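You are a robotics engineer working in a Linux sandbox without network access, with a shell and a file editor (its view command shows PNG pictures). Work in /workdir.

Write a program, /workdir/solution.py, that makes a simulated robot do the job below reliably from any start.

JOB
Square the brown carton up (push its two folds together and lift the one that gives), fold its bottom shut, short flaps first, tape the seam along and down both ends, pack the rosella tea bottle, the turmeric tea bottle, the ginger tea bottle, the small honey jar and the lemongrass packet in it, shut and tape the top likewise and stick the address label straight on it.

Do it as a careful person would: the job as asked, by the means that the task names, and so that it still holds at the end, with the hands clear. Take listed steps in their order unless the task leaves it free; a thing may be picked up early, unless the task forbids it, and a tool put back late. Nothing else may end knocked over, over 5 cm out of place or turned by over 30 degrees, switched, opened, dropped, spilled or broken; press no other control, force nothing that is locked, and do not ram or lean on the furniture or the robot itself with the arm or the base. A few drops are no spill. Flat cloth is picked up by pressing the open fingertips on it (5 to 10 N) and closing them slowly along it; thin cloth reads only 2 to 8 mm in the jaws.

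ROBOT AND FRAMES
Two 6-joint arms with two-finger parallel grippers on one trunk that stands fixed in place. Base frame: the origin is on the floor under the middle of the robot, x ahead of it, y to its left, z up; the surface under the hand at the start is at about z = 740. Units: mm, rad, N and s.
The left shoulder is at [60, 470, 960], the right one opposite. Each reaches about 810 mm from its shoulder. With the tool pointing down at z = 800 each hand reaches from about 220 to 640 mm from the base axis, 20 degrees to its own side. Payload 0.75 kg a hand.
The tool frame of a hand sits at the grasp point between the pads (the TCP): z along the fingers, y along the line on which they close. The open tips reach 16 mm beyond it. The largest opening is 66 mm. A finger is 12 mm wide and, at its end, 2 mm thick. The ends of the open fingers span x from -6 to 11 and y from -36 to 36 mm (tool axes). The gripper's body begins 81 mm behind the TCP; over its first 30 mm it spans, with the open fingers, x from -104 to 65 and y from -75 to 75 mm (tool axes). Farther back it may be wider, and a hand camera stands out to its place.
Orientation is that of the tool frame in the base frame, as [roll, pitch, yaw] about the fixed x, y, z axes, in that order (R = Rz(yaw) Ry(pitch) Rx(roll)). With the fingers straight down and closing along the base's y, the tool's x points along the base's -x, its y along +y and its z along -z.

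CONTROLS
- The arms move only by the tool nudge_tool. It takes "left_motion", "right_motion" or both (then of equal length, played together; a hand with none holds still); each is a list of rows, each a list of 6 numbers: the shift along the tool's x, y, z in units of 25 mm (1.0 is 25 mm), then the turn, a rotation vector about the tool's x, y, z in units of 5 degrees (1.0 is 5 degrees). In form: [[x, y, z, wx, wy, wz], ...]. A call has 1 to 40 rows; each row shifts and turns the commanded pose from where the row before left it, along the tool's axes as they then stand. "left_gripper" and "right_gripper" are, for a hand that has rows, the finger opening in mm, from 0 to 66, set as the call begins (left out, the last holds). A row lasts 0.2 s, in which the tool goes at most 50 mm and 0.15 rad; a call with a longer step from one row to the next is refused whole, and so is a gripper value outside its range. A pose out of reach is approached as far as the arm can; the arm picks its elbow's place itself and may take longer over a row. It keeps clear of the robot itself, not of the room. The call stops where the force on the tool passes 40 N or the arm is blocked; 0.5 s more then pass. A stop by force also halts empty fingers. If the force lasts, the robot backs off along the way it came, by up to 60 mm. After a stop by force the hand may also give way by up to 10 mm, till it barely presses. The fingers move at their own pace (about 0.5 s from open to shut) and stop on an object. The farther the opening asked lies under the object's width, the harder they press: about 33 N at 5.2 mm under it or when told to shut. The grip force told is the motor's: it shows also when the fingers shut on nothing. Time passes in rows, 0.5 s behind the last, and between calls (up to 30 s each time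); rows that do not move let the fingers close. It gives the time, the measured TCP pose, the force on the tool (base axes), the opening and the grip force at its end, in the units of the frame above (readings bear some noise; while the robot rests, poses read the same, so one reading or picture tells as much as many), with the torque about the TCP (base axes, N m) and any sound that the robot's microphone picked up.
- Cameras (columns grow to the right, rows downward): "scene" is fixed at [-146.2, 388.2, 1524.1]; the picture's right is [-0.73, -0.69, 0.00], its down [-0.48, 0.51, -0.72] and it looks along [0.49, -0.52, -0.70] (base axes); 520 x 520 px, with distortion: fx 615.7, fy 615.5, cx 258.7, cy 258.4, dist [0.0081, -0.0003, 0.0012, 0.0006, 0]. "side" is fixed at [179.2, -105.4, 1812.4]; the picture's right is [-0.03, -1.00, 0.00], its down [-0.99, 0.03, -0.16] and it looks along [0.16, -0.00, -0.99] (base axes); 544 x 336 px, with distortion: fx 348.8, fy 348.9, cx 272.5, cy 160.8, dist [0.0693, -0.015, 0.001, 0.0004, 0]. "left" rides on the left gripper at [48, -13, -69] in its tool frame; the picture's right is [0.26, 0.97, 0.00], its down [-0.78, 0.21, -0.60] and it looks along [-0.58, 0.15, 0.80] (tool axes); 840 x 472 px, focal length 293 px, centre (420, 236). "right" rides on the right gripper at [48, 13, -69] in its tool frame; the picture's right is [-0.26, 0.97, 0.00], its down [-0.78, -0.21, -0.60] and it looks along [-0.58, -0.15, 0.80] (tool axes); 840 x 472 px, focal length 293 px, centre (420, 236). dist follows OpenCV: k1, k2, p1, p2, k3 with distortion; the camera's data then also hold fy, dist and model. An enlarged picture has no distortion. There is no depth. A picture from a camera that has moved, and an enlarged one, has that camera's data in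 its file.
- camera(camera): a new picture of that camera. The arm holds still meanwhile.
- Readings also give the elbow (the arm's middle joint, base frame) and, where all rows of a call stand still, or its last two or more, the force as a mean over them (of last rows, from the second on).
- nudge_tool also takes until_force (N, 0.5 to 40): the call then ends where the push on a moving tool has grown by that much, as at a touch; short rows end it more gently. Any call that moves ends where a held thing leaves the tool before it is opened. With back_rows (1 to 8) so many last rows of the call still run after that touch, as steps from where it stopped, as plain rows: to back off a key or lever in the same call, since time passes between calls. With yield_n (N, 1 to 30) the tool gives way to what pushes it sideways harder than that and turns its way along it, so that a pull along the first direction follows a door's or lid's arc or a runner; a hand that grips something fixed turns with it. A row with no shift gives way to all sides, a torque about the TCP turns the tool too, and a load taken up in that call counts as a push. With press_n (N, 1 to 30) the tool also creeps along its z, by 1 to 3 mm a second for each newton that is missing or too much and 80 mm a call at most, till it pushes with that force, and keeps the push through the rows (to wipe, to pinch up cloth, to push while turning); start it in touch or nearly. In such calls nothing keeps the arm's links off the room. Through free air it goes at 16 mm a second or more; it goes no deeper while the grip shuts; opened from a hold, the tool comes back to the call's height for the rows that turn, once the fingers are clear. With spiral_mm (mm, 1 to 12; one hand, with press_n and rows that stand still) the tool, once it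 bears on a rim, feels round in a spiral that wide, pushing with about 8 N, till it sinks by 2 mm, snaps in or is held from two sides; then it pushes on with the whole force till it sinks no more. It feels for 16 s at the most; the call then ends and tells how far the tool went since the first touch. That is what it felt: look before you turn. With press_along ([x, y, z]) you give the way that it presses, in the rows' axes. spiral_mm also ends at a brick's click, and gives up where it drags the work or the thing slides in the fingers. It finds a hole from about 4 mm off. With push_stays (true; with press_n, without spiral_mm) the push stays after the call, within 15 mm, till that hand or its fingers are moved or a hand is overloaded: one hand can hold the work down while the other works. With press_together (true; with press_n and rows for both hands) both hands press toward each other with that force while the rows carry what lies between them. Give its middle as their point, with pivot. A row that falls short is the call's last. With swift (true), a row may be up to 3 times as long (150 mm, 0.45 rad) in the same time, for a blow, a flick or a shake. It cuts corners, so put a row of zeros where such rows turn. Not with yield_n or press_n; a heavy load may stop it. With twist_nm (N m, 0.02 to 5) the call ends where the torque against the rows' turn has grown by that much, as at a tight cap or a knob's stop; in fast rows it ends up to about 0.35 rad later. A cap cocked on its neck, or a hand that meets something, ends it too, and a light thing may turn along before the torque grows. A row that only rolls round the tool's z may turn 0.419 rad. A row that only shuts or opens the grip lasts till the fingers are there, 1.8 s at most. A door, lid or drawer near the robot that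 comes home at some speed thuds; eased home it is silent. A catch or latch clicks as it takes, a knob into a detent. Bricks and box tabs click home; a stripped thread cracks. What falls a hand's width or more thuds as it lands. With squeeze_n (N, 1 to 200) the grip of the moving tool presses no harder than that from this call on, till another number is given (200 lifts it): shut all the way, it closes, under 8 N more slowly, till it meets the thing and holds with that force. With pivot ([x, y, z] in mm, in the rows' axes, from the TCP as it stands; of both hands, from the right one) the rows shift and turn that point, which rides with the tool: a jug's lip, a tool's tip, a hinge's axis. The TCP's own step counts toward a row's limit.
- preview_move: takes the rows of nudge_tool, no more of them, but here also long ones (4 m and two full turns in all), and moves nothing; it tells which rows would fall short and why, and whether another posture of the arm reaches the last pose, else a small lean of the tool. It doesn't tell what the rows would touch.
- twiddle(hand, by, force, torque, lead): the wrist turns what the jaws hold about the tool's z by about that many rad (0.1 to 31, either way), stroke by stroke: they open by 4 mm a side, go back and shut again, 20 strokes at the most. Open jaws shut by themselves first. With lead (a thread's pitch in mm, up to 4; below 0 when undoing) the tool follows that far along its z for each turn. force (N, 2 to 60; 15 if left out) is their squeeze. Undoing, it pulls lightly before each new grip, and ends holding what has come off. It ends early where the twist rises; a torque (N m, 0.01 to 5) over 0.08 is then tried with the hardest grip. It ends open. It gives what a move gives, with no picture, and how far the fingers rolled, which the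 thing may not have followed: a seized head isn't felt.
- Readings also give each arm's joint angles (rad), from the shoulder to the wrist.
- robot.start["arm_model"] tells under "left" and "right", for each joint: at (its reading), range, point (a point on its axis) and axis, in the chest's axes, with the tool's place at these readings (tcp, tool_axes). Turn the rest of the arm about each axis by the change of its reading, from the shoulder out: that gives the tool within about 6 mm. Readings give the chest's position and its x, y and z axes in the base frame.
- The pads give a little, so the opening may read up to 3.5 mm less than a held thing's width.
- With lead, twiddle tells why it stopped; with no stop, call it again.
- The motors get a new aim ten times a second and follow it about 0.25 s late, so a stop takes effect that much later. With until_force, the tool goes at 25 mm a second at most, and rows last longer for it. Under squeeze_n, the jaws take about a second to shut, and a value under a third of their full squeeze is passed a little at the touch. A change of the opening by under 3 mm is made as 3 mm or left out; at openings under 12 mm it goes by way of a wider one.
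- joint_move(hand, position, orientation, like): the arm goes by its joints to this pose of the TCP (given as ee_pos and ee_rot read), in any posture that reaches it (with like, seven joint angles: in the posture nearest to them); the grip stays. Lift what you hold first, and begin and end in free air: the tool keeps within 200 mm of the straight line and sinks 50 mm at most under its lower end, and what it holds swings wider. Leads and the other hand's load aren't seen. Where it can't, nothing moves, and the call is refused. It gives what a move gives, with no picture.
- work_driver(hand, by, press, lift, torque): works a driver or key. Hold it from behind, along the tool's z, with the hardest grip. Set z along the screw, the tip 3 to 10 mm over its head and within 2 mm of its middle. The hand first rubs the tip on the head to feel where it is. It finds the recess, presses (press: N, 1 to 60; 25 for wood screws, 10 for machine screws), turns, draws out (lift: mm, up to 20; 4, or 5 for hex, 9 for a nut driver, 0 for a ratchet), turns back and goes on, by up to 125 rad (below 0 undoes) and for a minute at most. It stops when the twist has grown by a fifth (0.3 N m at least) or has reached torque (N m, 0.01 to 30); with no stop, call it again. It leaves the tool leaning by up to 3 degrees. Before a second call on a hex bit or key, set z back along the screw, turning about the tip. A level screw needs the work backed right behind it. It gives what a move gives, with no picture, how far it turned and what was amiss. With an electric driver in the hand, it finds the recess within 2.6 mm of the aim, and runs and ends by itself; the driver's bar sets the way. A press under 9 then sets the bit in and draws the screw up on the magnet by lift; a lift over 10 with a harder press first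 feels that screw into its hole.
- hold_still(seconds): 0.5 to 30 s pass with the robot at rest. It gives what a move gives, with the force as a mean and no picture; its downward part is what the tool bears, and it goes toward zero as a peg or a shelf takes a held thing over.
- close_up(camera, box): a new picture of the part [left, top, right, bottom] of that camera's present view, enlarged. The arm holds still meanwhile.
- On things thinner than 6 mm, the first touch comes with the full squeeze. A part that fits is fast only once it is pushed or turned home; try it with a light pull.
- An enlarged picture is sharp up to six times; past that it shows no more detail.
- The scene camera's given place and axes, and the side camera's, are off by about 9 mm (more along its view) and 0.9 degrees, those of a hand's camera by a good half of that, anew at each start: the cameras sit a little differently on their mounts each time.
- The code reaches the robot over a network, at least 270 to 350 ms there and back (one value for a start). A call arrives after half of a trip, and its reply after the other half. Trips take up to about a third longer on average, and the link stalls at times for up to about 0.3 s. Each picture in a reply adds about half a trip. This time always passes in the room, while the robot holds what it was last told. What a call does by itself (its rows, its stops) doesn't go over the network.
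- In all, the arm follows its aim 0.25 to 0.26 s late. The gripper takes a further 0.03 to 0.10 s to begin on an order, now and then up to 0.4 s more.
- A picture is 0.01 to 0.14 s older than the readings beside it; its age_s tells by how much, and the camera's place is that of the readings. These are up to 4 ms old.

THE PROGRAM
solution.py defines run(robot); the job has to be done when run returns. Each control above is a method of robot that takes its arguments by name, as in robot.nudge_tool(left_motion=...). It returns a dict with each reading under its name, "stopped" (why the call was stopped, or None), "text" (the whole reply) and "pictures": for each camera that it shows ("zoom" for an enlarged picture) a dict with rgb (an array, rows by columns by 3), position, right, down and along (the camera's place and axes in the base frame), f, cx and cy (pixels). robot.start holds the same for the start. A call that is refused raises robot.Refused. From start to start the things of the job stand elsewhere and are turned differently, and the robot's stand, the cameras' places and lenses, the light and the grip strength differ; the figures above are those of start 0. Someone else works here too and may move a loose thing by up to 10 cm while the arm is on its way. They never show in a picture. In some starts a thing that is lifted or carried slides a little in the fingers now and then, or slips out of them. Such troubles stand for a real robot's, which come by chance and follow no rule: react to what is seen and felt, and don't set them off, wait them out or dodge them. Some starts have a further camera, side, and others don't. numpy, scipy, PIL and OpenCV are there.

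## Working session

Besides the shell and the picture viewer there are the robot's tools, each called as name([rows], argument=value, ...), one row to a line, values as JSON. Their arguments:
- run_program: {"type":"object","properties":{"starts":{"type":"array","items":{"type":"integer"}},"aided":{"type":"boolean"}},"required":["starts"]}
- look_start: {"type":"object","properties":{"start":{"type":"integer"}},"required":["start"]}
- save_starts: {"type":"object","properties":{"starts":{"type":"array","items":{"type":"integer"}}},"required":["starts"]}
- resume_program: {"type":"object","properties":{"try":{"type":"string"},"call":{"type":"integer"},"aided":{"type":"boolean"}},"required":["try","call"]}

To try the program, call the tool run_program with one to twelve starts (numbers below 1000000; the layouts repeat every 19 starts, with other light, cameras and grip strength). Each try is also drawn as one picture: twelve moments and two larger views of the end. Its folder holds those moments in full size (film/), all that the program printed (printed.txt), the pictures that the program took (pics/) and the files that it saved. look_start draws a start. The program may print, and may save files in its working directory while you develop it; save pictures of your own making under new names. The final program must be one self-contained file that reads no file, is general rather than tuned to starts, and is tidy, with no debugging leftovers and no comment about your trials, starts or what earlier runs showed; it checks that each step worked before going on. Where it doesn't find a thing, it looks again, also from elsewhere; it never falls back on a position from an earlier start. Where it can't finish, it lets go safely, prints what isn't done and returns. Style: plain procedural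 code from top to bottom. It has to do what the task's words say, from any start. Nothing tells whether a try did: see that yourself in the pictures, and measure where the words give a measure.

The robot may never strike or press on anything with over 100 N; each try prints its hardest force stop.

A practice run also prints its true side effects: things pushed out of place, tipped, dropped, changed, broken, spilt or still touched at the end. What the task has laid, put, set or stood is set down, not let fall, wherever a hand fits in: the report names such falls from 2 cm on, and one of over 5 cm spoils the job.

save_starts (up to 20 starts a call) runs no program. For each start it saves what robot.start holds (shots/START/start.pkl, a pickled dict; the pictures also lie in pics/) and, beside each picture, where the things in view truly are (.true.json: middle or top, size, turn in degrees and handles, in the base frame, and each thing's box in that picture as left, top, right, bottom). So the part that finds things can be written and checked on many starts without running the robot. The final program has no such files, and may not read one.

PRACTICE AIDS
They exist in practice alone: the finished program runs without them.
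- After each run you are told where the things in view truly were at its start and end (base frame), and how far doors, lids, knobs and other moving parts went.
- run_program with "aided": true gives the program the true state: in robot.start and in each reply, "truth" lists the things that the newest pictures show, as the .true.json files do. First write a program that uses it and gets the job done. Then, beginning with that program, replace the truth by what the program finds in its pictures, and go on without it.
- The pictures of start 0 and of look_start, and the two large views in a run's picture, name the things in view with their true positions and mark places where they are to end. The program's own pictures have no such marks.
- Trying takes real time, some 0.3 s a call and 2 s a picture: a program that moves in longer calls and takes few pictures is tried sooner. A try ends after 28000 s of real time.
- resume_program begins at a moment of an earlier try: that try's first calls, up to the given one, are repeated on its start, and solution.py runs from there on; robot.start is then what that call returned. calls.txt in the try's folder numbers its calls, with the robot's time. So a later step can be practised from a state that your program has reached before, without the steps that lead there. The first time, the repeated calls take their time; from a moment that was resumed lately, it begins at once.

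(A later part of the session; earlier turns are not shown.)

```bash
cd /workdir/dev; cat s2.py
```

```text
CORNER = (-6, 0, 16)
# Opening of the tube and tilt of its lowest wall, lean of the left and the right hand (degrees), squeeze (N), share of the way made.
SQUEEZE = ((30, 4, 18, 22, 14, 0.13), (45, 6, 28, 20, 11, 0.33), (60, 6, 40, 20, 8, 0.57), (75, 6, 46, 20, 6, 0.8), (84, 4, 50, 20, 5, 1))
OVERBEND = 136
# Opening of the tube, and the right hand's push (N), as it is bent past square and eased back.
BEND_OVER = ((88, (0, 4, -12)), (100, (0, 3, -12)), (115, (0, 2, -11)), (128, (0, 1, -10)), (OVERBEND, (0, 0, -9)),
             (116, (0, 0, -4)), (102, (0, 0, -1)), (92, (0, 0, 0)))
WALLS, STILTS, UPRIGHT = 131, 207, 138


def folds(opening, tilt):
    """The left and the right fold in the flat carton's frame."""
    a, c = rad(tilt), rad(opening - tilt)
    return np.array([0, 220 * math.cos(a) - 110, 220 * math.sin(a)]), np.array([0, -150 * math.cos(c) - 110, 150 * math.sin(c)])


def fold_hands(F, points, leans, turn):
    """Both hands, fingers shut, with their leading corners at two points of the carton's frame."""
    return [F @ tip_at(p, down(heading, rad(lean)), CORNER) for p, lean, heading in zip(points, leans, (rad(turn - 90), rad(90)))]


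def lying_frame(F, shear):
    """The rim's frame of the opened tube that lies in the flat carton's frame F."""
    return F @ pose([-WALLS / 2, 78.5 * math.sin(rad(shear)), 78.5 * math.cos(rad(shear))], Ry(-math.pi / 2))


def tube_balls(B, shear):
    panels = panels_of(B, shear, (0, 0, 0, 0), STILTS)
    return np.array([[*(a + (b - a) * u + (c - a) * v), 3] for a, b, c, _ in panels for u in np.linspace(0, 1, 9) for v in np.linspace(0, 1, 5)])


def flat_balls(F):
    points = grid((-140, 141), (-260, 111), 8, 20).reshape(-1, 3) + [0, 5, 0]
    return np.c_[at(F, points), np.full(len(points), 6)]


def fixtures():
    return obstacles("table", "flat", "carton", "inside", *GOODS)


def overbent_balls(F):
    return tube_balls(lying_frame(F, OVERBEND - 88), OVERBEND - 88)


def opened_poses(F0, F1, turn):
    """Both hands' poses from the flat carton in F0 to the opened tube in F1."""
    first = fold_hands(F0, ([0, 115, 2], [0, -270, 2]), (12, 22), turn)
    later = [fold_hands(blend(F0, F1, share), folds(opening, tilt), leans, turn) for opening, tilt, *leans, _, share in SQUEEZE]
    return list(zip([raised(T, 60) for T in first], first, *later))


def pinch_pose(B, tilt=0, back=0):
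    """The left hand on the free edge of the upper long flap."""
    R = Ry(rad(tilt)) @ axes([0, -math.sin(rad(40)), -math.cos(rad(40))], Y)
    return B @ pose([76.8, 45, 65], R) @ pose([0, 0, -back])


def tipped(B, degrees):
    """The lying tube's frame when it is tipped over its far lower edge."""
    edge = B @ pose([-78.5, 0, -STILTS])
    return edge @ pose([0, 0, 0], Ry(rad(degrees))) @ inv(edge) @ B


def standing_path(B):
    """The tube's frames from tipped up to standing at the work place, with the most room that the left arm's reach allows."""
    middle, best = pose([0, 0, -WALLS / 2]), (-1000, None)
    first, last, yaw = tipped(B, 25) @ middle, raised(G["work"], STILTS) @ middle, math.atan2(-B[0, 1], B[1, 1])
    for lift, late in itertools.product((0, 75), (1, 2, 4, 0.5)):
        path = []
        for s in np.linspace(0, 1, 13)[1:]:
            tip = rad(25 + 65 * min(1, s * 1.2))
            C = pose(blend(first, last, s)[:3, 3], Rz(yaw + (heading_of(G["work"]) - yaw) * s ** late) @ Ry(tip - math.pi / 2))
            C[2, 3] = TABLE + 141.5 * math.sin(tip) + 78.5 * math.cos(tip) + 18 + lift * min(1, 4 * s, 4 - 4 * s)
            wrist = at(pinch_pose(C @ inv(middle)), [0, 0, -HAND]) - SHOULDER["left"]
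            C[:2, 3] -= unit(wrist[:2]) * max(0, np.linalg.norm(wrist[:2]) - math.sqrt(594 ** 2 - wrist[2] ** 2))
            path.append(C @ inv(middle))
        room = min(distance(np.vstack([tube_balls(C, 0) for C in path]), fixtures()), room_for("left", [pinch_pose(C) for C in path], 4, fixtures()))
        best = max(best, (min(room, 25) - lift / 15, path), key=lambda b: b[0])
    note("standing room", round(best[0], 1))  #D
    return best[1]


def squaring_plan():
    """Where the flat carton is best opened, where the tube is to end, and how the left hand is turned for it."""
    solids, nearest, ends, starts = fixtures(), max(322, G["table"]["near"] + 95), [], []
    for x in nearest + np.array([0, 15, 30]):
        for y in range(-290, -209, 10):
            for turn in (0, 15, 30):
                F = pose([x, y, TABLE])
                left, right = opened_poses(F, F, turn)
                room = min(room_for("left", left[-1:], 0, solids), room_for("right", right[-1:], 0, solids),
                           distance(overbent_balls(F), solids),
                           room_for("left", [pinch_pose(lying_frame(shifted(F, [0, -10, 0]), -4), 25, back) for back in (0, 50)], 36, solids) + 10)
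                ends.append((min(room, 20) - turn / 15 - abs(y + 240) / 20 - (x - nearest) / 30, F, turn))
    _, F1, turn = max(ends, key=lambda e: e[0])
    for x in nearest + np.arange(-5, 80, 10):
        for y in range(-250, -69, 10):
            F = pose([x, y, TABLE])
            room = min(flat_room(F, F1, turn), 2 + min(flat_room(shifted(F, d), F1, turn) for d in ([8, -8, 0], [0, 10, 0])))
            starts.append((min(room, 20) - abs(x - F1[0, 3]) / 20 - np.linalg.norm(F[:3, 3] - G["flat"][:3, 3]) / 40, F))
    note("plan", round(max(e[0] for e in ends), 1), round(max(s[0] for s in starts), 1), show_frame(max(starts, key=lambda s: s[0])[1]), show_frame(F1), turn)  #D
    return max(starts, key=lambda s: s[0])[1], F1, turn


def flat_room(F0, F1, turn):
    solids, (left, right) = fixtures(), opened_poses(F0, F1, turn)
    return min(distance(flat_balls(F0), solids) + 4, room_for("left", left[:4], 0, solids), room_for("right", right[:4], 0, solids))


def drag_path(F, goal):
    """Frames through which the flat carton slides to the goal in two legs; it only turns while it slides crosswise."""
    solids, best = fixtures(), (-1000, None)
    need = 450 * abs(wrapped(heading_of(goal) - heading_of(F)))
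    for shift in grid((-90, 91), (-90, 91), 0, 22.5).reshape(-1, 3):
        via = shifted(blend(F, goal, 0.5), shift)
        across = np.abs([(via - F)[:3, 3] @ F[:3, 0], (goal - via)[:3, 3] @ goal[:3, 0]]) + 1
        via[:3, :3] = blend(F, goal, across[0] / across.sum())[:3, :3]
        path = [blend(a, b, t) for a, b in ((F, via), (via, goal)) for t in (0.25, 0.5, 0.75, 1)]
        room = min(distance(np.vstack([flat_balls(C) for C in path[1:]]), solids), at(via, [0, -75, 0])[0] - G["table"]["near"] - 70)
        best = max(best, (min(room, 15) - max(0, need - across.sum()) / 15 - np.linalg.norm(shift) / 50, path), key=lambda b: b[0])
    return best[1]


def busy_balls(plan):
    """Balls that cover the room which opening the carton, standing it up and working on it take."""
    F0, F1, turn = plan
    F, B = G["flat"], raised(G["work"], UPRIGHT)
    path = [] if fit_to_open(F, plan) else drag_path(F, F0)
    left = list(opened_poses(F0 if path else F, F1, turn)[0]) + [pivot_pose(raised(G["work"], 92), back) for back in (0, 35)]
    balls = [flat_balls(C) for C in path] + [arm_balls("left", ik("left", T), 0) for T in left]
    balls += [tube_balls(C, 0) for C in standing_path(lying_frame(shifted(F1, [0, 15, 0]), 0))] + [overbent_balls(shifted(F1, [0, 15, 0]))]
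    return np.vstack(balls + [[(*at(B, [120, y, -70]), 45) for y in range(-100, 101, 40)]])


def fit_to_open(F, plan):
    _, F1, turn = plan
    return abs(heading_of(F)) < rad(8) and -32 < F[0, 3] - F1[0, 3] < 80 and flat_room(F, F1, turn) > min(8, flat_room(*plan) - 5)


def look_for_flat():
    rest()
    sought(find_flat, "flat carton", views_of(at(G["flat"], [0, -75, 0]), 300))
    audit_carton("flat")  #D


def drag(leg):
    """Slide the flat carton through these frames under the right hand's open fingertips, set where it trails round as it should."""
    F = G["flat"]
    across, turn = (leg[-1] - F)[:3, 3] @ leg[1][:3, 0], wrapped(heading_of(leg[-1]) - heading_of(F))
    offs = sorted((-140, -100, -55, 0, 50, 95, 145), key=lambda off: abs(turn + across * off / (off ** 2 + 60000)) + abs(off) / 5000)
    points = [[0, off - 75, min(9, 11 + off / 21)] for off in offs]
    holds_ = [tip_at(p, F[:3, :3].T @ down(bearing("right", at(leg[1], p)))) for p in points]
    D = max(holds_, key=lambda D: min(8, room_for("right", [C @ D for C in [F] + leg], 66, obstacles("table", "flat"))))
    note("drag", show_frame(F), show_frame(leg[-1]), round(across), D[1, 3].round())  #D
    go("right", raised(F @ D, 50), 66)
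    mv("right", raised(F @ D, 13), step=12)
    mv("right", F @ D, step=3)
    D = raised(D, (tool("right") - F @ D)[2, 3])
    mv("right", F @ D, push=-10 * Z, rest=3)
    way = ((leg[-1] - F) @ D)[:3, 3]
    mv("right", [C @ D for C in leg], push=4.5 * way / max(10, np.linalg.norm(way)) - 10 * Z, step=6, turn=0.03)
    st("dragged", ["right"])  #D
    rel("right", [0, 0, 0], rest=2)
    rel("right", [0, 0, 60], step=10)
    lay_flat(leg[-1])


def touch(hand, T):
    """Lower bit by bit onto the table, which is expected near pose T; returns the pose in which the hand lies on it."""
    mv(hand, raised(T, 20), step=15)
    mv(hand, raised(T, 11), step=3)
    free = (tool(hand) - G["aim"][hand])[2, 3]
    for height in range(9, -6, -2):
        mv(hand, raised(T, height))
        if (tool(hand) - G["aim"][hand])[2, 3] > free + 2.4:
            break
    st(f"touch {height} {tool(hand)[2, 3] - T[2, 3]:.1f}", [hand])  #D
    return raised(T, tool(hand)[2, 3] - T[2, 3])


def open_tube(F1, turn):
    """Push the two folds together, lift the right one, and bend the tube past square so that it stays so."""
    F, R = G["flat"], G["flat"][:3, :3]
    left, right = fold_hands(F, ([0, 115, 0], [0, -270, 0]), (12, 22), turn)
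    go("left", raised(left, 60), 0)
    go("right", raised(right, 60), 0)
    left, right = raised(touch("left", left), -2), raised(touch("right", right), 3)
    right = shifted(right, settle("right", shifted(right, R @ [0, 5, 0]), tolerance=0.6) + R @ [0, 22, 0])
    mv("right", right, step=3)
    for push in (9, 18):
        move(left, right, push={"left": R @ [0, -0.85 * push, -7], "right": R @ [0, push, 0]}, rest=2)
    mv("right", shifted(right, R @ [0, 3, 35]), push=R @ [0, 18, 0], step=3)
    st("lifted"); cs()  #D
    offsets = np.array([at(inv(F) @ tool(hand), CORNER) for hand in SHOULDER]) - folds(16.4, 0)
    if abs(offsets[0, 1] - offsets[1, 1] - 4) > 14:
        raise Trouble("the fingertips did not catch the carton's folds")
    for opening, tilt, *leans, push, share in SQUEEZE:
        left, right = fold_hands(blend(F, F1, share), offsets + folds(opening, tilt), leans, turn)
        squeeze = unit(at(left, CORNER) - at(right, CORNER)) * push
        move(left, right, push={"left": -squeeze, "right": squeeze}, step=8, turn=0.04)
        st(opening); cs()  #D
    for opening, push in BEND_OVER:
        if opening == 100:
            rel("left", [0, 30, 40], step=10)
            rel("left", [0, 75, 110], step=15)
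        with contextlib.suppress(Trouble):
            mv("right", fold_hands(F1, offsets + folds(opening, 0), (50, 20), turn)[1], push=push, step=8 - 4 * (opening == OVERBEND))
        st(opening, ["right"]); cs()  #D
    rel("right", [0, -25, 25], step=8)
    del G["room"]["flat"]
    place_carton(B=lying_frame(shifted(F1, offsets.mean(0) * [1, 1, 0] + 22 * Y), -4), shear=-4, flaps=(0, 0, 0, 0), depth=STILTS)


def views_from_above(ends, out):
    """Pictures of the carton that the right hand takes from over its ends, and those of the fixed cameras."""
    B, views = G["carton"]["B"], []
    top = max(np.vstack(panels_of(**G["carton"]))[:, 2].max() + 45, B[2, 3] + 110)
    for side in ends:
        heading = math.atan2(-side * B[1, 1], -side * B[0, 1])
        poses = [pose([*at(B, [0, (out - k * 4) * side, 0])[:2], top], down(heading, rad(6 - k * 2))) for k in range(12)]
        go("right", next((T for T in poses if room_for("right", [T], 66, G["room"]["board"]) > 20), poses[-1]), 66)
        views.append(picture("right"))
    return views + views_of(at(B, [0, 0, -50]), 240, ())


def look_at_carton(span, flap_span=0, out=85):
    """Measure the opened carton anew, in ever wider searches if it is not where it should be; returns the views."""
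    views, believed, best = views_from_above((1, -1), out), dict(G["carton"]), (0, None)
    keep("carton", views)  #D
    for search, turn in ((span, 0), (45, 0), (60, 22), (60, -22), (100, 0)):
        place_carton(**dict(believed, B=nudged(believed["B"], [0, 0, turn])))
        score = fit_carton(views, search, flap_span)
        if score > best[0] + 0.01:
            best = score, dict(G["carton"])
            audit_carton(f"carton {score:.2f}")  #D
        if score > 0.45:
            break
    place_carton(**best[1] if best[0] > 0.36 else believed)
    if best[0] <= 0.36:
        raise Trouble("the carton is not seen in the shape that it should have")
    return views


def square_up():
    plan = squaring_plan()
    for _ in range(10):
        make_room(busy_balls(plan))
        try:
            if not fit_to_open(G["flat"], plan):
                path = drag_path(G["flat"], plan[0])
                drag(path[:4])
                drag(path[4:])
                look_for_flat()
                continue
            open_tube(*plan[1:])
        except Trouble as why:
            note("TROUBLE", why)  #D
            withdraw(*SHOULDER)
            look_for_flat()
            continue
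        rest("right", "left")
        look_at_carton(25)
        return
    raise Trouble("the carton does not open")


def lift_tube():
    """Pinch the upper bottom flap, turn the tube upright and set it on its top flaps at the work place."""
    B, goal = G["carton"]["B"], raised(G["work"], STILTS)
    path = standing_path(B)
    make_room(np.vstack([tube_balls(C, 0) for C in path]), 5)
    rest("right")
    go("left", pinch_pose(B, 25, 50), 36)
    mv("left", pinch_pose(B, 25), step=8)
    rel("left", [0, 0, 0], grip=0, rest=5, squeeze_n=12)
    st("pinch", ["left"]); cs()  #D
    mv("left", pinch_pose(tipped(B, 6), 19), step=3)
    mv("left", [pinch_pose(tipped(B, a), 25 - a) for a in (10, 15, 20, 25)], step=8, grip=0, squeeze_n=200)
    st("tipped", ["left"]); spy()  #D
    if not 0.8 < gap("left") < 7:
        raise Trouble("the flap is not in the jaws")
    G["load"]["left"] = (1.1, [0, 0, 110])
    mv("left", [pinch_pose(C) for C in path], step=12, turn=0.07)
    st("carried", ["left"]); spy()  #D
    place_carton(B=goal, shear=G["carton"]["shear"] - 3)
    mv("left", pinch_pose(raised(goal, 10)), step=8)
    mv("left", pinch_pose(raised(goal, -1)), step=4)


def stand_up():
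    for _ in range(4):
        try:
            lift_tube()
        except Trouble as why:
            note("TROUBLE", why)  #D
        G["load"]["left"] = None
        set_grip("left", 30, squeeze_n=200)
        mv("left", G["aim"]["left"] @ pose([0, 0, -55]), step=10)
        rest("left")
        look_at_carton(25, 15)
        if G["carton"]["B"][2, 2] > 0.9:
            return
    raise Trouble("the carton does not stand up")


def pivot_pose(C, back=0):
    """The left hand's shut fingertips on the axis about which the carton is turned over."""
    return C @ tip_at([78.5 + back, 0, 10], down(rad(205), rad(52)), (2, 0, 15))
```

```bash
cd /workdir/dev; cat find.py s3.py
```

```text
# Each kind: colour of its top, size, width in the jaws in each attitude, depth and force of the grip, outline.
GOODS = {
    "jar": {"colour": "gold", "half": (0, 0), "radius": 25, "height": 64, "widths": (49, 50), "depth": 6, "squeeze": 22,
            "top": drum((0, 0), 23, (53, 63)), "body": [drum((0, 0), 25, (1, 46))]},
    "packet": {"colour": "green", "half": (40, 22.5), "radius": 0, "height": 60, "widths": (45, 45, 60), "depth": 6, "squeeze": 7.5,
               "top": block((-40, 40), (-22.5, 22.5), (0, 60)), "body": []},
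    "bottle": {"colour": "white", "half": (0, 0), "radius": 20, "height": 111, "widths": (30, 39), "depth": 4, "squeeze": 22,
               "top": drum((0, 0), 15.2, (95, 110.5)), "body": [drum((0, 0), 19.5, (1, 78))]},
}
SLOTS = [block(xs, (-41.2, -36.8), (11.5,)) for xs in ((67, 139), (-139, -67))]
GUN = [drum((36, 8.5), 54, (-23, 24.5)), drum((36, 8.5), 36, (26, 26.5)), drum((141.5, -50.5), 12, (-26, 26)), block((-153, -24), (-28, -6), (-14, 14))]
LABEL = block((-57, 57), (-38, 38), (0,))
PLATFORM = np.array([[50, -800, 833], [170, -800, 833], [50, 500, 833], [170, 500, 833]])
WHOLE = ((150, 800), (-780, 480))


def heading_of(T):
    return math.atan2(T[1, 0], T[0, 0])


def wrapped(angle, period=2 * math.pi):
    return (angle + period / 2) % period - period / 2


def find_table(views):
    """The table's near and left edges and the foot of the board behind it."""
    points = grid(*WHOLE, TABLE, 5)
    wood = cv2.medianBlur((chart(views, "wood", points) > 0.4).astype(np.uint8), 7) > 0
    xs, ys = points[:, 0, 0], points[0, :, 1]
    near = np.median(xs[wood[:, (ys > -450) & (ys < 300)].argmax(0)])
    left = np.median(ys[::-1][wood[(xs > near) & (xs < 650), ::-1].argmax(1)])
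    behind = ~wood[xs > 520][:, (ys > -330) & (ys < -110)]
    behind[-1] = True
    far = np.percentile(xs[xs > 520][behind.argmax(0)], 30)
    G["table"] = {"near": near, "left": left, "far": far}
    furnish(near, far)


def on_table(points, margin=0):
    x, y, edge = points[..., 0], points[..., 1], G["table"]
    return (x > edge["near"] + margin) & (y < edge["left"] - margin) & ((x < edge["far"] - margin) | (y > 120))


def find_flat(views):
    """The flat carton's frame: under the middle of its lowest wall, x away from the robot, y toward the left fold."""
    points = grid(*WHOLE, TABLE + 10, 2.5)
    shade = chart(views, "shade", points)
    shade[~on_table(points, 5)] = np.median(shade)
    shapes, found = [((0, -75), (140, 185), 0), ((103, -40), (36, 2), 1), ((-103, -40), (36, 2), 1)], []
    for _, rough in places(np.minimum(shade, 0.45), points, shapes[:1], np.radians(np.arange(-70, 71, 2)), 3):
        near = np.linalg.norm(points - rough[:3, 3], axis=-1) < 30
        _, F = places(shade, points, shapes, heading_of(rough) + np.radians(np.arange(-5, 5.1)), allowed=near)[0]
        found.append(refined(views, F, SLOTS, (15, 8, 4), panels=lambda x: [PLATFORM]))
    F, edges = max(found, key=lambda f: f[1])
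    note("flat", [round(f[1], 2) for f in found], show_frame(F))  #D
    if edges < 0.57:
        return None
    lay_flat(F)
    return F


def lay_flat(F):
    G["flat"], G["room"]["flat"] = F, [solid(F, (-141, 141), (-260, 110), (0, 12))]


def find_gun(views):
    """The lying gun's frame: at its middle, x from the handle to the nose."""
    points = grid(WHOLE[0], (-800, -150), TABLE + 50, 2.5)
    shapes = [((36, 8.5), (0, 0), 36), ((-88, -17), (64, 11), 0)]
    score, K = places(chart(views, "blue", points), points, shapes, np.radians(np.arange(0, 360, 2)))[0]
    K, edges = refined(views, shifted(K, [0, 0, 29]), GUN, (5, 5, 4), dark=True)
    note("gun", round(score, 2), round(edges, 2), show_frame(K))  #D
    if score < 0.45:
        return None
    G["room"]["gun"] = [solid(K, (36, 36), (8.5, 8.5), (-29, 0), 40), solid(K, (-6, 78), (-34, 51), (-29, 29)), solid(K, (-18, 90), (-8, 25), (-29, 29)),
                        solid(K, (20, 52), (-46, 63), (-29, 29)), solid(K, (60, 154), (-63, -15), (-29, 29)), solid(K, (-153, 0), (-29, -5), (-29, 16))]
    return K


def find_label(views):
    """The frame of the label on its feeder: at its middle, x from its free end into the feeder."""
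    points = grid(WHOLE[0], (-250, 480), TABLE + 75, 2.5)
    white = chart(views, "white", points) * on_table(points)
    score, L = places(white, points, [((0, 0), (57, 38), 0)], np.radians(np.arange(-80, 81, 2)))[0]
    L, edges = refined(views, shifted(L, [0, 0, 75]), [LABEL], (5, 5, 3), dark=True)
    note("label", round(score, 2), round(edges, 2), show_frame(L))  #D
    if score < 0.5:
        return None
    G["room"]["feeder"] = [solid(L, (-33, 85), (-60, 60), (-75, 0))]
    G["room"]["label"] = [solid(L, (-53, 0), (-35, 35), (-2, 0))]
    return L


def spots_of(views, kind, xs, ys, number, floor=TABLE):
    """The likeliest places (score, frame) of a kind of goods, by the colour of its top."""
    good = GOODS[kind]
    points = grid(xs, ys, floor + good["height"] - 5, 2)
    values = chart(views, good["colour"], points)
    if kind == "packet":
        return places(values, points, [((0, 0), good["half"], 0)], np.radians(np.arange(0, 180, 5)), number)
    return places(values, points, [((0, 0), (0, 0), good["top"][0, 0])], number=number)


def kind_of(name):
    return GOODS[name.split()[0]]


def attitudes(kind):
    """The frames over its place on the table in which a good can rest: upright, tipped over once, and twice."""
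    good = kind_of(kind)
    (a, b), h = np.add(good["half"], good["radius"]), good["height"] / 2
    return [np.eye(4), pose([-h, 0, a], Ry(math.pi / 2)), pose([0, h, b], Rx(math.pi / 2))][:2 + (kind == "packet")]


def attitude_of(T):
    return int(np.abs(T[2, [2, 0, 1]]).argmax())


def middle_of(name, T):
    return at(T, [0, 0, kind_of(name)["height"] / 2])


def carton_panels():
    return panels_of(**G["carton"]) if "carton" in G else []


def pinned(views, kind, T, span=4, whole=False):
    """A good's frame refined by its outline, or that of its top alone, and how well that agrees with the views."""
    good, M = GOODS[kind], pose(middle_of(kind, T))
    parts = [at(inv(M) @ T, part) for part in [good["top"]] + good["body"] * (whole or attitude_of(T) > 0)]
    spans = (span + 5, span + 5, span + 3) if kind == "packet" or attitude_of(T) else (span, span)
    N, edges = refined(views, M, parts, spans, panels=lambda x: carton_panels() * whole)
    return N @ inv(M) @ T, edges


def good_solid(name, T):
    good = kind_of(name)
    (a, b), r = good["half"], good["radius"]
    return solid(T, (-a, a), (-b, b), (0.65 * r * attitude_of(T), good["height"] - 0.65 * r), r)


def stand_good(name, T):
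    G["goods"][name], G["room"][name] = T, [good_solid(name, T)]


def in_the_open(points):
    """Which points lie over the table, and neither in the carton nor at the gun or the feeder."""
    free = on_table(points, -10)
    for frame, half, radius in [s for name in ("gun", "feeder", "inside") for s in G["room"].get(name, [])]:
        free = free & ((np.abs(at(frame, points)) - half)[..., :2].max(-1) > radius + 8)
    return free


def guesses(views, kind, number, fallen):
    """Frames in which a kind of goods may rest on the table, by its colour and by its footprint."""
    good, xs, ys = GOODS[kind], (G["table"]["near"] - 20, 720), (-400, G["table"]["left"] + 20)
    found = [T for _, T in spots_of(views, kind, xs, ys, 8) if in_the_open(T[:3, 3])][:number]
    for k, A in list(enumerate(attitudes(kind)))[kind == "bottle":1 + 2 * fallen]:
        size, rolls = at(A, np.vstack([good["top"], *good["body"]])).max(0), k > 0 and kind != "packet"
        points = grid(xs, ys, TABLE + (size[2] / 2 if rolls else size[2] - 7), 2.5)
        r, yaws = (size[0], [0]) if kind == "jar" and k == 0 else (4, np.radians(np.arange(0, 180, 6)))
        for _, T in places(filled(views, points, carton_panels()), points, [((0, 0), size[:2] - r, r)], yaws, number, in_the_open(points)):
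            found += [nudged(T, [0, 0, turn]) @ A for turn in (0, 180)[:1 + rolls]]
    return found


def judged(views, kind, T):
    """How well a good in about this frame agrees with the views in all, and by its outline; and its frame."""
    good = GOODS[kind]
    T, edges = pinned(views, kind, T, whole=True)
    cores = [at(T, part.mean(0) + share * (part - part.mean(0))) for part in [good["top"], *good["body"]] for share in (0.7, 0.4)]
    colour, full = chart(views, good["colour"], cores[0][None]).mean(), filled(views, np.vstack(cores)[None], carton_panels()).mean()
    return edges + (colour + full) / 4, edges, T


def find_goods(views):
    """The frames of the goods that are still to be packed, if all of them are seen; to see a fallen one takes many views."""
    missing, many, found = list(G["goods"]), len(views) > 5, []
    for kind in GOODS:
        number = sum(name.startswith(kind) for name in missing)
        if number:
            found += [(*judged(views, kind, T), kind) for T in guesses(views, kind, number + 1, many)]
    for score, edges, T, kind in sorted(found, key=lambda f: -f[0]):
        name = next((name for name in missing if name.startswith(kind)), None)
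        others = [s for other in G["goods"] if other not in missing for s in G["room"][other]]
        sure = score > 0.8 if many else score > 0.92 and edges > 0.53
        if name and sure and distance(carried(T, good_balls(name)), others) > -10:
            missing.remove(name)
            stand_good(name, T if attitude_of(T) else pinned(views, kind, T, 2)[0])
            note("  ", name, attitude_of(T), round(score, 2), round(edges, 2)) if edges < 0.52 or attitude_of(T) else 0  #D
    note("   missing", missing, len(views)) if missing else 0  #D
    return None if missing else G["goods"]


def panels_of(B, shear, flaps, depth):
    """The four walls and four upper flaps (+x, -x, +y, -y; degrees inward) of the carton whose rim has the frame B."""
    walls, leaves = [], []
    for ends, angle, drop in zip((((1, -1), (1, 1)), ((-1, 1), (-1, -1)), ((1, 1), (-1, 1)), ((-1, -1), (1, -1))), np.radians(flaps), (0, 0, 3.5, 3.5)):
        a, b = (np.array([78.5 * sx * math.cos(rad(shear)), 113.5 * sy + 78.5 * sx * math.sin(rad(shear)), -drop]) for sx, sy in ends)
        walls.append(at(B, [a, b, a - Z * (depth - drop), b - Z * (depth - drop)]))
        along = unit(b - a)
        inward = np.cross(Z, along)
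        lift = (inward * (1 - math.cos(angle)) + Z * math.sin(angle)) * 1.75
        a, b, leaf = a + 4 * along + lift, b - 4 * along + lift, 75 * (Z * math.cos(angle) + inward * math.sin(angle))
        leaves.append(at(B, [a, b, a + leaf, b + leaf]))
    return walls + leaves


def place_carton(**state):
    carton = G.setdefault("carton", {})
    carton.update(state)
    G["room"]["carton"] = []
    for a, b, c, _ in panels_of(**carton):
        frame = pose(a, axes(np.cross(b - a, c - a), b - a))
        G["room"]["carton"].append(solid(frame, (0, np.linalg.norm(b - a)), (0, np.linalg.norm(c - a)), (0, 0), 2))
    G["room"]["inside"] = [solid(carton["B"], (-78, 78), (-113, 113), (-carton["depth"], -60))]


def fit_carton(views, span, flap_span):
    """Refine the carton's place, shear and flaps; returns how well its edges agree with the views."""
    B, shear, flaps, depth = (G["carton"][key] for key in ("B", "shear", "flaps", "depth"))
    flaps = np.array(flaps, float)

    def body(x):
        return panels_of(nudged(B, x), shear + x[3], flaps, depth)

    x, score = fit(views, lambda x: body(x)[:8 if flap_span == 0 else 4], (span, span, span / 2.5, 4), body)
    B, shear = nudged(B, x), shear + x[3]
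    for i in range(4 if flap_span else 0):
        turns = [(0.35, 0)]
        for start in (0, -45, 45) if flap_span > 30 else (0,):
            def leaves(x):
                return panels_of(B, shear, flaps + np.eye(4)[i] * (start + x[0]), depth)

            turn, edges = fit(views, lambda x: [leaves(x)[4 + i]], (flap_span if flap_span <= 30 else 22,), leaves)
            turns.append((edges - 0.04 * (start != 0), start + turn[0]))
        flaps[i] += max(turns)[1]
    x, score = fit(views, body, (4, 4, 2, 2), body)
    place_carton(B=nudged(B, x), shear=shear + x[3], flaps=flaps)
    return score


SIDES = {"left": 1, "right": -1}


def edge_on(out, lean, camera):
    """A hand that leans toward out, with its closing line in that plane and its camera on the given side."""
    return axes(-Z * math.cos(rad(lean)) - out * math.sin(rad(lean)), camera)


def on_flap(B, out, fold, reach, R, clear, end=(2, 0, 15), along=0):
    """The pose with a fingertip off a flap's outer face (clear below 0: off its inner), and the way it pushes the flap."""
    c, s = math.cos(rad(fold)), math.sin(rad(fold))
    hinge, face = out * 76.8 if out[0] else out * 111.5 - Z * 3.5, out * c + Z * s
    point = hinge + reach * (Z * c - out * s) + clear * face + along * np.cross(Z, out)
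    return B @ tip_at(point, R, end), -np.sign(clear) * B[:3, :3] @ face


def work_flaps(fingers, folds_, push=0, clear=2):
    """Take both hands along their flaps through these folds; fingers(hand, fold, clear) gives their poses."""
    ways = {hand: [fingers(hand, fold, clear) for fold in folds_] for hand in SIDES}
    move(*[[T for T, _ in way] for way in ways.values()], push={hand: way[-1][1] * push for hand, way in ways.items()}, step=6 + 6 * (clear > 9))
    behind = [(way[-1][0] - tool(hand))[:3, 3] @ way[-1][1] for hand, way in ways.items()]
    st(f"fold {folds_[-1]} behind {np.round(behind)}"); cs()  #D
    if push and (max(behind) > 17 or max(np.linalg.norm((way[-1][0] - tool(hand))[:3, 3]) for hand, way in ways.items()) > 30):
        work_flaps(fingers, [folds_[-1] / 2, 0], clear=6)
        raise Trouble("a flap does not give")


def centre_carton():
    """Where the empty carton has strayed from the work place, take it back by an upright long flap."""
    for _ in range(2):
        B, fold, goal = G["carton"]["B"], G["carton"]["flaps"][1], raised(G["work"], G["carton"]["depth"])
        if G["packed"] or abs(fold) > 15 or (np.linalg.norm((B - goal)[:2, 3]) < 16 and turn_between(B, goal) < rad(5)):
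            return
        D = pose([-76.8, 0, 0], Ry(rad(fold))) @ pose([0, 0, 62], down(-math.pi / 2))
        note("centre", show_frame(B))  #D
        go("right", raised(B @ D, 50), 40)
        mv("right", B @ D, step=8)
        set_grip("right", 0, squeeze_n=20)
        mv("right", [raised(B @ D, 8), raised(goal @ D, 8), goal @ D], step=4, turn=0.03)
        set_grip("right", 40, squeeze_n=200)
        mv("right", raised(goal @ D, 50), step=10)
        place_carton(B=goal)
        look_at_carton(20, 15)


def fold_short_flaps():
    """Bend both short flaps in past level, askew enough to squeeze the open tube square; they spring back part of the way."""
    B, skew = G["carton"]["B"], np.interp(G["carton"]["shear"], (-6, 3), (36, 0)) * (not G["packed"])

    def fingers(hand, fold, clear):
        side, stages = SIDES[hand], (20, 90, 130, 145)
        lean = np.interp(fold, stages, (20 + 11 * side, 20, 12, 4))
        tilt = np.interp(fold, stages, (27, 30, 33, 33) if hand == "left" else (-12, -2, 12, 13))
        along = 32 + skew / 4 if hand == "left" else np.interp(fold, (90, 120), (skew * 3 / 4 - 32, -28))
        R = Ry(rad(tilt)) @ edge_on(side * Y, lean, X)
        return on_flap(B, side * Y, fold, np.interp(fold, stages, (52, 52, 50, 44)), R, clear, along=along)

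    for hand in SIDES:
        go(hand, raised(fingers(hand, 0, 32)[0], 30), 0)
    work_flaps(fingers, [0], clear=27)
    work_flaps(fingers, [0], clear=6)
    for folds_, push in (([10, 20], 2), ([30, 45], 4), ([60], 4), ([75], 4), ([90], 4), ([110, 125], 4), ([110, 95, 80, 60], 0)):
        work_flaps(fingers, folds_, push)
    move(*[shifted(G["aim"][hand], B[:3, 1] * 30 * side + [0, 40 * side, 60]) for hand, side in SIDES.items()])
    place_carton(flaps=[*G["carton"]["flaps"][:2], 72, 72])


def crease(side, peak):
    """Pinch a folded short flap toward its wall, to the peak angle or onto the goods, and ease it off; False if the hand stuck."""
    B, slant = G["carton"]["B"], rad(180 - peak)
    least = max(12.5, 3 + (1.75 + 38 * math.sin(slant)) / math.cos(slant))
    wall = 114.5 * side + 30 * math.tan(rad(G["carton"]["shear"]))

    def over_wall(opening, z):
        return B @ tip_at([30, wall + side * (max(0, opening - 48) - opening / 2), z], down(0, rad(20)), (2, 0, 15))

    def pinch(opening, z=-41, **options):
        try:
            mv("right", shifted(over_wall(opening, z), offset), push=[0, 0, -3 * (z < 0)], grip=opening, **options)
        except Trouble as why:
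            if "left the tool" not in str(why):
                raise
            note("loose")  #D
            mv("right", shifted(over_wall(opening, z), offset), push=[0, 0, -3 * (z < 0)], **options)
        st(f"crease {opening:.0f}", ["right"]); spy()  #D

    go("right", over_wall(55, 100), 55)
    offset = settle("right", over_wall(55, 50), (1, 1, 0), 1.5)
    pinch(55, step=5)
    deep, openings = (tool("right") - G["aim"]["right"])[2, 3] < 10, [55]
    for opening in np.linspace(48, least, max(2, int((48 - least) / 7) + 1)):
        if deep and gap("right") < openings[-1] + 2.5:
            pinch(opening, rest=2)
            openings.append(opening)
    for opening in openings[-2::-1]:
        pinch(opening, rest=2)
    pinch(55, 20, step=3)
    mv("right", over_wall(55, 100))
    return deep


def level_short_flaps():
    """Crease the short flaps ever more sharply till they stay level, for the long ones jam on them otherwise."""
    peaks = {1: 135, -1: 135}
    for _ in range(6):
        look_at_carton(10, 30)
        flaps = dict(zip(peaks, G["carton"]["flaps"][2:]))
        slack = [side for side in peaks if flaps[side] < 87 and peaks[side] < 171]
        if not slack:
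            return
        for side in slack:
            peak = min(171, peaks[side] + (92 - flaps[side]) / 0.75)
            note("peak", side, peak)  #D
            if crease(side, peak):
                peaks[side], flaps[side] = peak, 90
        place_carton(flaps=[*G["carton"]["flaps"][:2], *flaps.values()])


def fold_long_flaps():
    """Bend both long flaps down, the one that lags by a longer lever; they spring back half way."""
    B, flaps = G["carton"]["B"], dict(zip(SIDES, G["carton"]["flaps"]))
    spread, lead = 75 * math.sin(rad(max(0, -min(flaps.values())))), np.clip((flaps["left"] - flaps["right"]) / 3, -9, 9)
    strength = 4 if spread > 10 else 6

    def fingers(hand, fold, clear):
        R = B[:3, :3].T @ down(bearing(hand, B[:3, 3]), rad(40))
        return on_flap(B, SIDES[hand] * X, fold + max(0, flaps[hand]) * (1 - fold / 90), 53 - SIDES[hand] * lead, R, clear)

    for hand in SIDES:
        go(hand, raised(fingers(hand, 0, 37 + spread)[0], 55), 0)
    work_flaps(fingers, [0], clear=32 + spread)
    work_flaps(fingers, [0], 2 * (spread > 10), clear=6)
    for folds_, push in (([10, 20], strength - 1), ([32], strength), ([45], strength), ([60, 75], strength), ([90], 6), ([75, 60, 45], 0)):
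        work_flaps(fingers, folds_, push)
    move(*[shifted(G["aim"][hand], B[:3, 0] * 30 * side + Z * 50) for hand, side in SIDES.items()])
    place_carton(flaps=[47, 47, 90, 90])


def fold_flaps():
    """Fold the short flaps and then the long ones."""
    for _ in range(5):
        try:
            if max(G["carton"]["flaps"][:2]) < 25:
                if min(G["carton"]["flaps"][2:]) < 55:
                    centre_carton()
                    fold_short_flaps()
                    rest("left")
                level_short_flaps()
            centre_carton()
            fold_long_flaps()
            rest("left")
            look_at_carton(15, 60)
            if min(G["carton"]["flaps"][:2]) > 33:
                return
        except Trouble as why:
            note("TROUBLE", why)  #D
            if 1 < gap("right") < 50:
                set_grip("right", 55, squeeze_n=200)
            withdraw(*SIDES)
            rest()
            look_at_carton(25, 60)
    raise Trouble("the flaps do not stay folded")


def spread_flaps(peak):
    """Bend both long flaps outward, each with one finger of an open hand."""
    B = G["carton"]["B"]

    def fingers(hand, fold, clear):
        side = SIDES[hand]
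        R = Rx(rad(-30)) @ edge_on(X, 24, Y) if hand == "left" else edge_on(-X, 10, Y)
        return on_flap(B, side * X, -fold, 55, R, -clear, (2, -33 * np.sign(side * R[0, 1]), 15), 10 * side)

    for hand in ("right", "left"):
        go(hand, raised(fingers(hand, 0, 27)[0], 50), 66)
    work_flaps(fingers, [0], clear=27)
    work_flaps(fingers, [0], clear=9)
    for folds_, push in (([10, 20], 3), ([30, 45], 4), ([60, peak], 4), ([55, 35], 0)):
        work_flaps(fingers, [min(fold, peak) for fold in folds_], push)
    move(*[raised(fingers(hand, 20, 12)[0], 60) for hand in SIDES])
    place_carton(flaps=[45 - peak, 45 - peak, *G["carton"]["flaps"][2:]])
```

```bash
cd /workdir/dev; cat see.py kp.py; cat tf.py
```

```text
def tint(view):
    """Log brightness and two log colour ratios of each pixel, less those of the table's wood."""
    logs = cv2.LUT(view["rgb"], np.log(np.arange(4, 260, dtype=np.float32)))
    return cv2.transform(logs, np.c_[[[0, 1, 0], [-1, 1, 0], [0, -1, 1]], -G["wood"].get(view["camera"], np.zeros(3))])


def sampled(view, image, points):
    """The image's values at a 2-D array of points; NaN outside of it."""
    uv = project(view, points).astype(np.float32)
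    return cv2.remap(image, uv[..., 0], uv[..., 1], cv2.INTER_LINEAR, borderValue=(math.nan,) * 3)


def grid(xs, ys, z, mm):
    x, y = np.meshgrid(np.arange(*xs, mm), np.arange(*ys, mm), indexing="ij")
    return np.dstack([x, y, np.full(x.shape, float(z))])


def learn_wood(views):
    points, found = grid((280, 700), (-500, 330), TABLE, 10), {}
    for view in views:
        c = sampled(view, tint(view), points)
        found.setdefault(view["camera"], []).append(c[c[..., 0] > 4.3])
    G["wood"] = {camera: np.median(np.vstack(c), 0) for camera, c in found.items()}


def ramp(value, none, full):
    return np.clip((value - none) / (full - none), 0, 1)


COLOURS = {
    "wood": lambda l, a, b: ramp(np.hypot(a + 0.02, b), 0.16, 0.08) * ramp(l, -0.8, -0.6),
    "shade": lambda l, a, b: ramp(l, 0.1, -0.7),
    "white": lambda l, a, b: ramp(l, -0.1, 0.15) * ramp(b, 0.12, 0.22) * ramp(a, 0.36, 0.28),
    "gold": lambda l, a, b: ramp(b, -0.15, -0.4) * ramp(a, -0.4, -0.25) * ramp(a, 0.25, 0.15),
    "green": lambda l, a, b: ramp(a - 0.5 * np.maximum(b, 0), 0.1, 0.25) * ramp(b, 0.4, 0.3),
    "blue": lambda l, a, b: ramp(b, 0.42, 0.55) * ramp(a, 0.25, 0.35),
}


def is_robot(c):
    return (c[..., 0] < -0.55) & (np.hypot(c[..., 1] - 0.15, c[..., 2] - 0.35) < 0.25)


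def chart(views, colour, points):
    """How much the points of a level plane show that colour, over all views in which no arm hides them."""
    total, weights = 0, 1e-4
    for view in views:
        c = sampled(view, tint(view), points)
        ray = view["T"][:3, 3] - points
        weight = np.isfinite(c[..., 0]) * np.where(is_robot(c), 0.1, 1) * ray[..., 2] ** 2 / (ray ** 2).sum(-1)
        total, weights = total + weight * COLOURS[colour](*np.nan_to_num(c).transpose(2, 0, 1)), weights + weight
    return (total / weights).astype(np.float32)


def filled(views, points, panels=()):
    """How likely points lie in a thing, which is so where no view shows the table's wood behind them."""
    full = np.ones(points.shape[:2], np.float32)
    for view in views:
        wood = COLOURS["wood"](*np.nan_to_num(sampled(view, tint(view), points), nan=9).transpose(2, 0, 1))
        full *= 1 - 0.75 * wood * ~hidden(view["T"][:3, 3], points.reshape(-1, 3), panels).reshape(full.shape)
    return full


def beyond(u, v, centre, half, radius=0):
    """How far points lie outside of a rectangle with rounded corners; below 0 inside."""
    du, dv = np.abs(u - centre[0]) - half[0], np.abs(v - centre[1]) - half[1]
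    return np.hypot(np.maximum(du, 0), np.maximum(dv, 0)) + np.minimum(np.maximum(du, dv), 0) - radius


def places(values, points, shapes, yaws=(0,), number=1, allowed=True):
    """The best places (score, frame) for shapes that are high in a chart and low round it."""
    mm = points[1, 0, 0] - points[0, 0, 0]
    n = int(max(math.hypot(*np.abs(c) + h) + r + 12 for c, h, r in shapes) / mm)
    x, y = np.mgrid[-n:n + 1, -n:n + 1] * mm
    scores = []
    for yaw in yaws:
        u, v = x * math.cos(yaw) + y * math.sin(yaw), y * math.cos(yaw) - x * math.sin(yaw)
        kernel = 0
        for shape in shapes:
            d = beyond(u, v, *shape)
            inner, outer = (d < 0) & (d > -25), (d > 2) & (d < 12)
            kernel = kernel + (inner / inner.sum() - outer / outer.sum()) / len(shapes)
        scores.append(cv2.filter2D(values, -1, kernel, borderType=cv2.BORDER_REPLICATE))
    score, turn, found = np.max(scores, 0) * allowed, np.argmax(scores, 0), []
    for _ in range(number):
        i = np.unravel_index(score.argmax(), score.shape)
        found.append((float(score[i]), pose([*points[i][:2], TABLE], Rz(yaws[turn[i]]))))
        score[np.linalg.norm(points - points[i], axis=-1) < 32] = 0
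    return found


def block(xs, ys, zs):
    return np.array([[x, y, z] for x in xs for y in ys for z in zs], float)


def drum(centre, radius, zs):
    a = np.arange(24) * math.pi / 12
    return np.vstack([np.c_[centre[0] + radius * np.cos(a), centre[1] + radius * np.sin(a), np.full(24, z)] for z in zs])


def nudged(T, x):
    """The frame shifted on the table and turned about the upright (degrees)."""
    return pose(T[:3, 3] + [x[0], x[1], 0], Rz(rad(x[2]) if len(x) > 2 else 0) @ T[:3, :3])


def hidden(eye, points, panels):
    """Which points lie behind one of the panels (rectangles given by their corners)."""
    out = np.zeros(len(points), bool)
    for a, b, c, _ in panels:
        normal = unit(np.cross(b - a, c - a))
        t = ((a - eye) @ normal) / ((points - eye) @ normal + 1e-9)
        hit = eye + t[:, None] * (points - eye) - a
        u, v = hit @ (b - a) / ((b - a) @ (b - a)), hit @ (c - a) / ((c - a) @ (c - a))
        out |= (t > 0) & ((1 - t) * np.linalg.norm(points - eye, axis=1) > 8) & (np.abs(u - 0.5) < 0.52) & (np.abs(v - 0.5) < 0.52)
    return out


def profiles(view, image, model, x, reach, panels):
    """Edge strength across the outlines of a model's convex parts, and how its numbers shift them (mm)."""
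    eye, first, spots = view["T"][:3, 3], 0, []
    for part in model(x):
        d = (part - eye) @ axes(part.mean(0) - eye, (1, 0.1, 0.01))
        hull = cv2.convexHull((d[:, :2] / np.maximum(d[:, 2:], 1)).astype(np.float32), returnPoints=False)[:, 0]
        for a, b in zip(hull, np.roll(hull, -1)):
            n = math.ceil(np.linalg.norm(part[a] - part[b]) / 8)
            spots += [(first + a, first + b, (k + 0.5) / n) for k in range(n)]
        first += len(part)
    a, b, t = np.array(spots).T
    ends = [(c[a.astype(int)], c[b.astype(int)]) for c in (np.vstack(model(x + d)) for d in [0, *np.eye(len(x)) * 0.1])]
    P, *moved = [A + (B - A) * t[:, None] for A, B in ends]
    along = ends[0][1] - ends[0][0]
    along /= np.linalg.norm(along, axis=1, keepdims=True)
    across = np.cross(along, P - eye)
    across /= np.linalg.norm(across, axis=1, keepdims=True)
    lines = P[:, None] + across[:, None] * np.arange(-reach - 2, reach + 2.1, 0.5)[:, None]
    c = np.mean([sampled(view, image, lines + along[:, None] * s) for s in np.linspace(-3, 3, 7)], 0)
    c = cv2.GaussianBlur(c, (5, 1), 1)
    strength = np.linalg.norm(c[:, 6:-2] - c[:, 2:-6], axis=-1)
    seen = np.isfinite(strength[:, 2 * reach]) & ~hidden(eye, P, panels)
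    shifts = np.array([((M - P) * across).sum(1) / 0.1 for M in moved]).T
    return np.nan_to_num(strength / (strength + 0.12))[seen], shifts[seen]


def fit(views, model, spans, panels=None, dark=False):
    """The numbers, within their spans, that lay a model's outlines on the views' edges, and how well (0 to 1)."""
    x, spans, score = np.zeros(len(spans)), np.array(spans, float), 0
    steps = np.stack(np.meshgrid(*[np.linspace(-1, 1, (41, 21, 13, 7, 5)[len(x) - 1])] * len(x)), -1).reshape(-1, len(x))
    images = [tint(view) for view in views]
    for image in [] if dark else images:
        robot = cv2.erode(is_robot(image).astype(np.uint8), np.ones((5, 5), np.uint8))
        image[cv2.dilate(robot, np.ones((11, 11), np.uint8)) > 0] = math.nan
    for share in (1, 0.4, 0.15, 0.06):
        reach = int(4 + 2.5 * share * spans.max())
        found = [profiles(view, image, model, x, reach, panels(x) if panels else []) for view, image in zip(views, images)]
        strength, shifts = np.vstack([f[0] for f in found]), np.vstack([f[1] for f in found])
        if len(strength) < 10:
            return x, 0
        blur = max(0.3, share * np.abs(shifts * spans).mean(0).max() * (steps[1] - steps[0]).max())
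        index = np.clip(np.rint(2 * (shifts @ (steps * spans * share).T + reach)).astype(int), 0, 4 * reach)
        scores = np.take_along_axis(cv2.GaussianBlur(strength, (6 * int(blur) + 3, 1), blur), index, 1).mean(0)
        x, score = x + steps[scores.argmax()] * spans * share, scores.max()
    return x, score


def sharpest(views, point, number=20):
    """The views that show a point largest."""
    sizes = [view["K"][0, 0] / at(inv(view["T"]), point)[2] for view in views]
    shown = [np.all(np.abs(project(view, point)[::-1] / view["size"] - 0.5) < 0.48) for view in views]
    return [views[i] for i in np.argsort(sizes)[::-1] if shown[i] and sizes[i] > 0][:number]


def refined(views, T, parts, spans, **options):
    views = sharpest(views, at(T, np.vstack(parts).mean(0)))
    if not views:
        return T, 0
    x, score = fit(views, lambda x: [at(nudged(T, x), part) for part in parts], spans, **options)
    return nudged(T, x), score
"""load the program's modules and the kept views of a try"""
import sys,pickle,glob,os,time
_M='lib cam cal see room find'.split()+[os.path.basename(f)[:-3] for f in sorted(glob.glob('/workdir/dev/s[0-9].py'))]
for _f in _M: exec(compile(open(f'/workdir/dev/{_f}.py').read(),_f,'exec'))
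np.set_printoptions(precision=2,suppress=True,linewidth=200)
def note(*a): print(*[round(float(x),2) if isinstance(x,(float,np.floating)) else x for x in a])
keep=st=cs=audit_goods=audit_carton=lambda *a,**k:0
def show_frame(T): return f"({T[0,3]:.1f},{T[1,3]:.1f},{deg(math.atan2(-T[0,1],T[1,1])):.1f})"
def rdir(run,start): return glob.glob(f'/workdir/runs/{run:03d}_start{start}')[0]
def kept(run,start,tag=None):
    K=pickle.load(open(rdir(run,start)+'/kept.pkl','rb'))
    for k in K: k['dir']=rdir(run,start)
    return [k for k in K if tag is None or k['tag'].startswith(tag)]
import functools
@functools.lru_cache(None)
def picfiles(d):
    ns=[r['n'] for r in pickle.load(open(d+'/rec.pkl','rb')) if r['name'] in('camera','close_up')]
    fs=sorted(glob.glob(d+'/pics/*.png'),key=lambda f:int(os.path.basename(f).split('_')[0]))
    return dict(zip(ns[::-1],fs[::-1]))
def use(k):
    G.update(pickle.loads(pickle.dumps(k['G']))); vs=[]
    for v in k['views']:
        vs.append(dict(v,rgb=cv2.imread(picfiles(k['dir'])[int(v['file'].split('_')[0])])[:,:,::-1].copy()))
    return vs
def show(ims,c=3,f='/tmp/a.png'):
    ims=[i if i.dtype==np.uint8 else (np.clip(i,0,1)*255).astype(np.uint8) for i in ims]
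    h=max(i.shape[0] for i in ims); w=max(i.shape[1] for i in ims)
    ims=[np.pad(i if i.ndim==3 else np.dstack([i]*3),((0,h-i.shape[0]),(0,w-i.shape[1]),(0,0))) for i in ims]
    c=min(c,len(ims)); ims+=[ims[0]*0]*(-len(ims)%c)
    cv2.imwrite(f,np.vstack([np.hstack(ims[i:i+c]) for i in range(0,len(ims),c)])[:,:,::-1])
def outline(v,parts,col=(0,255,0)):
    im=v['rgb'].copy() if 'im' not in v else v['im']
    for p in parts: cv2.polylines(im,[cv2.convexHull((project(v,p)*8).astype(np.int32))],True,col,1,cv2.LINE_AA,3)
    return im
#!/usr/bin/env python3
exec(open('/workdir/dev/kp.py').read())
run=int(sys.argv[1])
for s in map(int,sys.argv[2:]):
    for k in kept(run,s,'carton'):
        if list(k['G']['carton']['flaps'][:2])!=[47,47]: continue
        out=[]
        for span in (25,50):
            v=use(k); views_from_above=lambda *a:v
            try: look_at_carton(15,span)
            except Trouble: out.append('T')
            out.append(str(np.round(G['carton']['flaps']).astype(int))+show_frame(G['carton']['B']))
        print(s,k['n'],*out,[round(t['now']) for n,t in k['truth'].items() if 'flap' in n and t.get('now') is not None and ('bottom' if k['G']['carton']['depth']>200 else 'top') in n],flush=True)
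```

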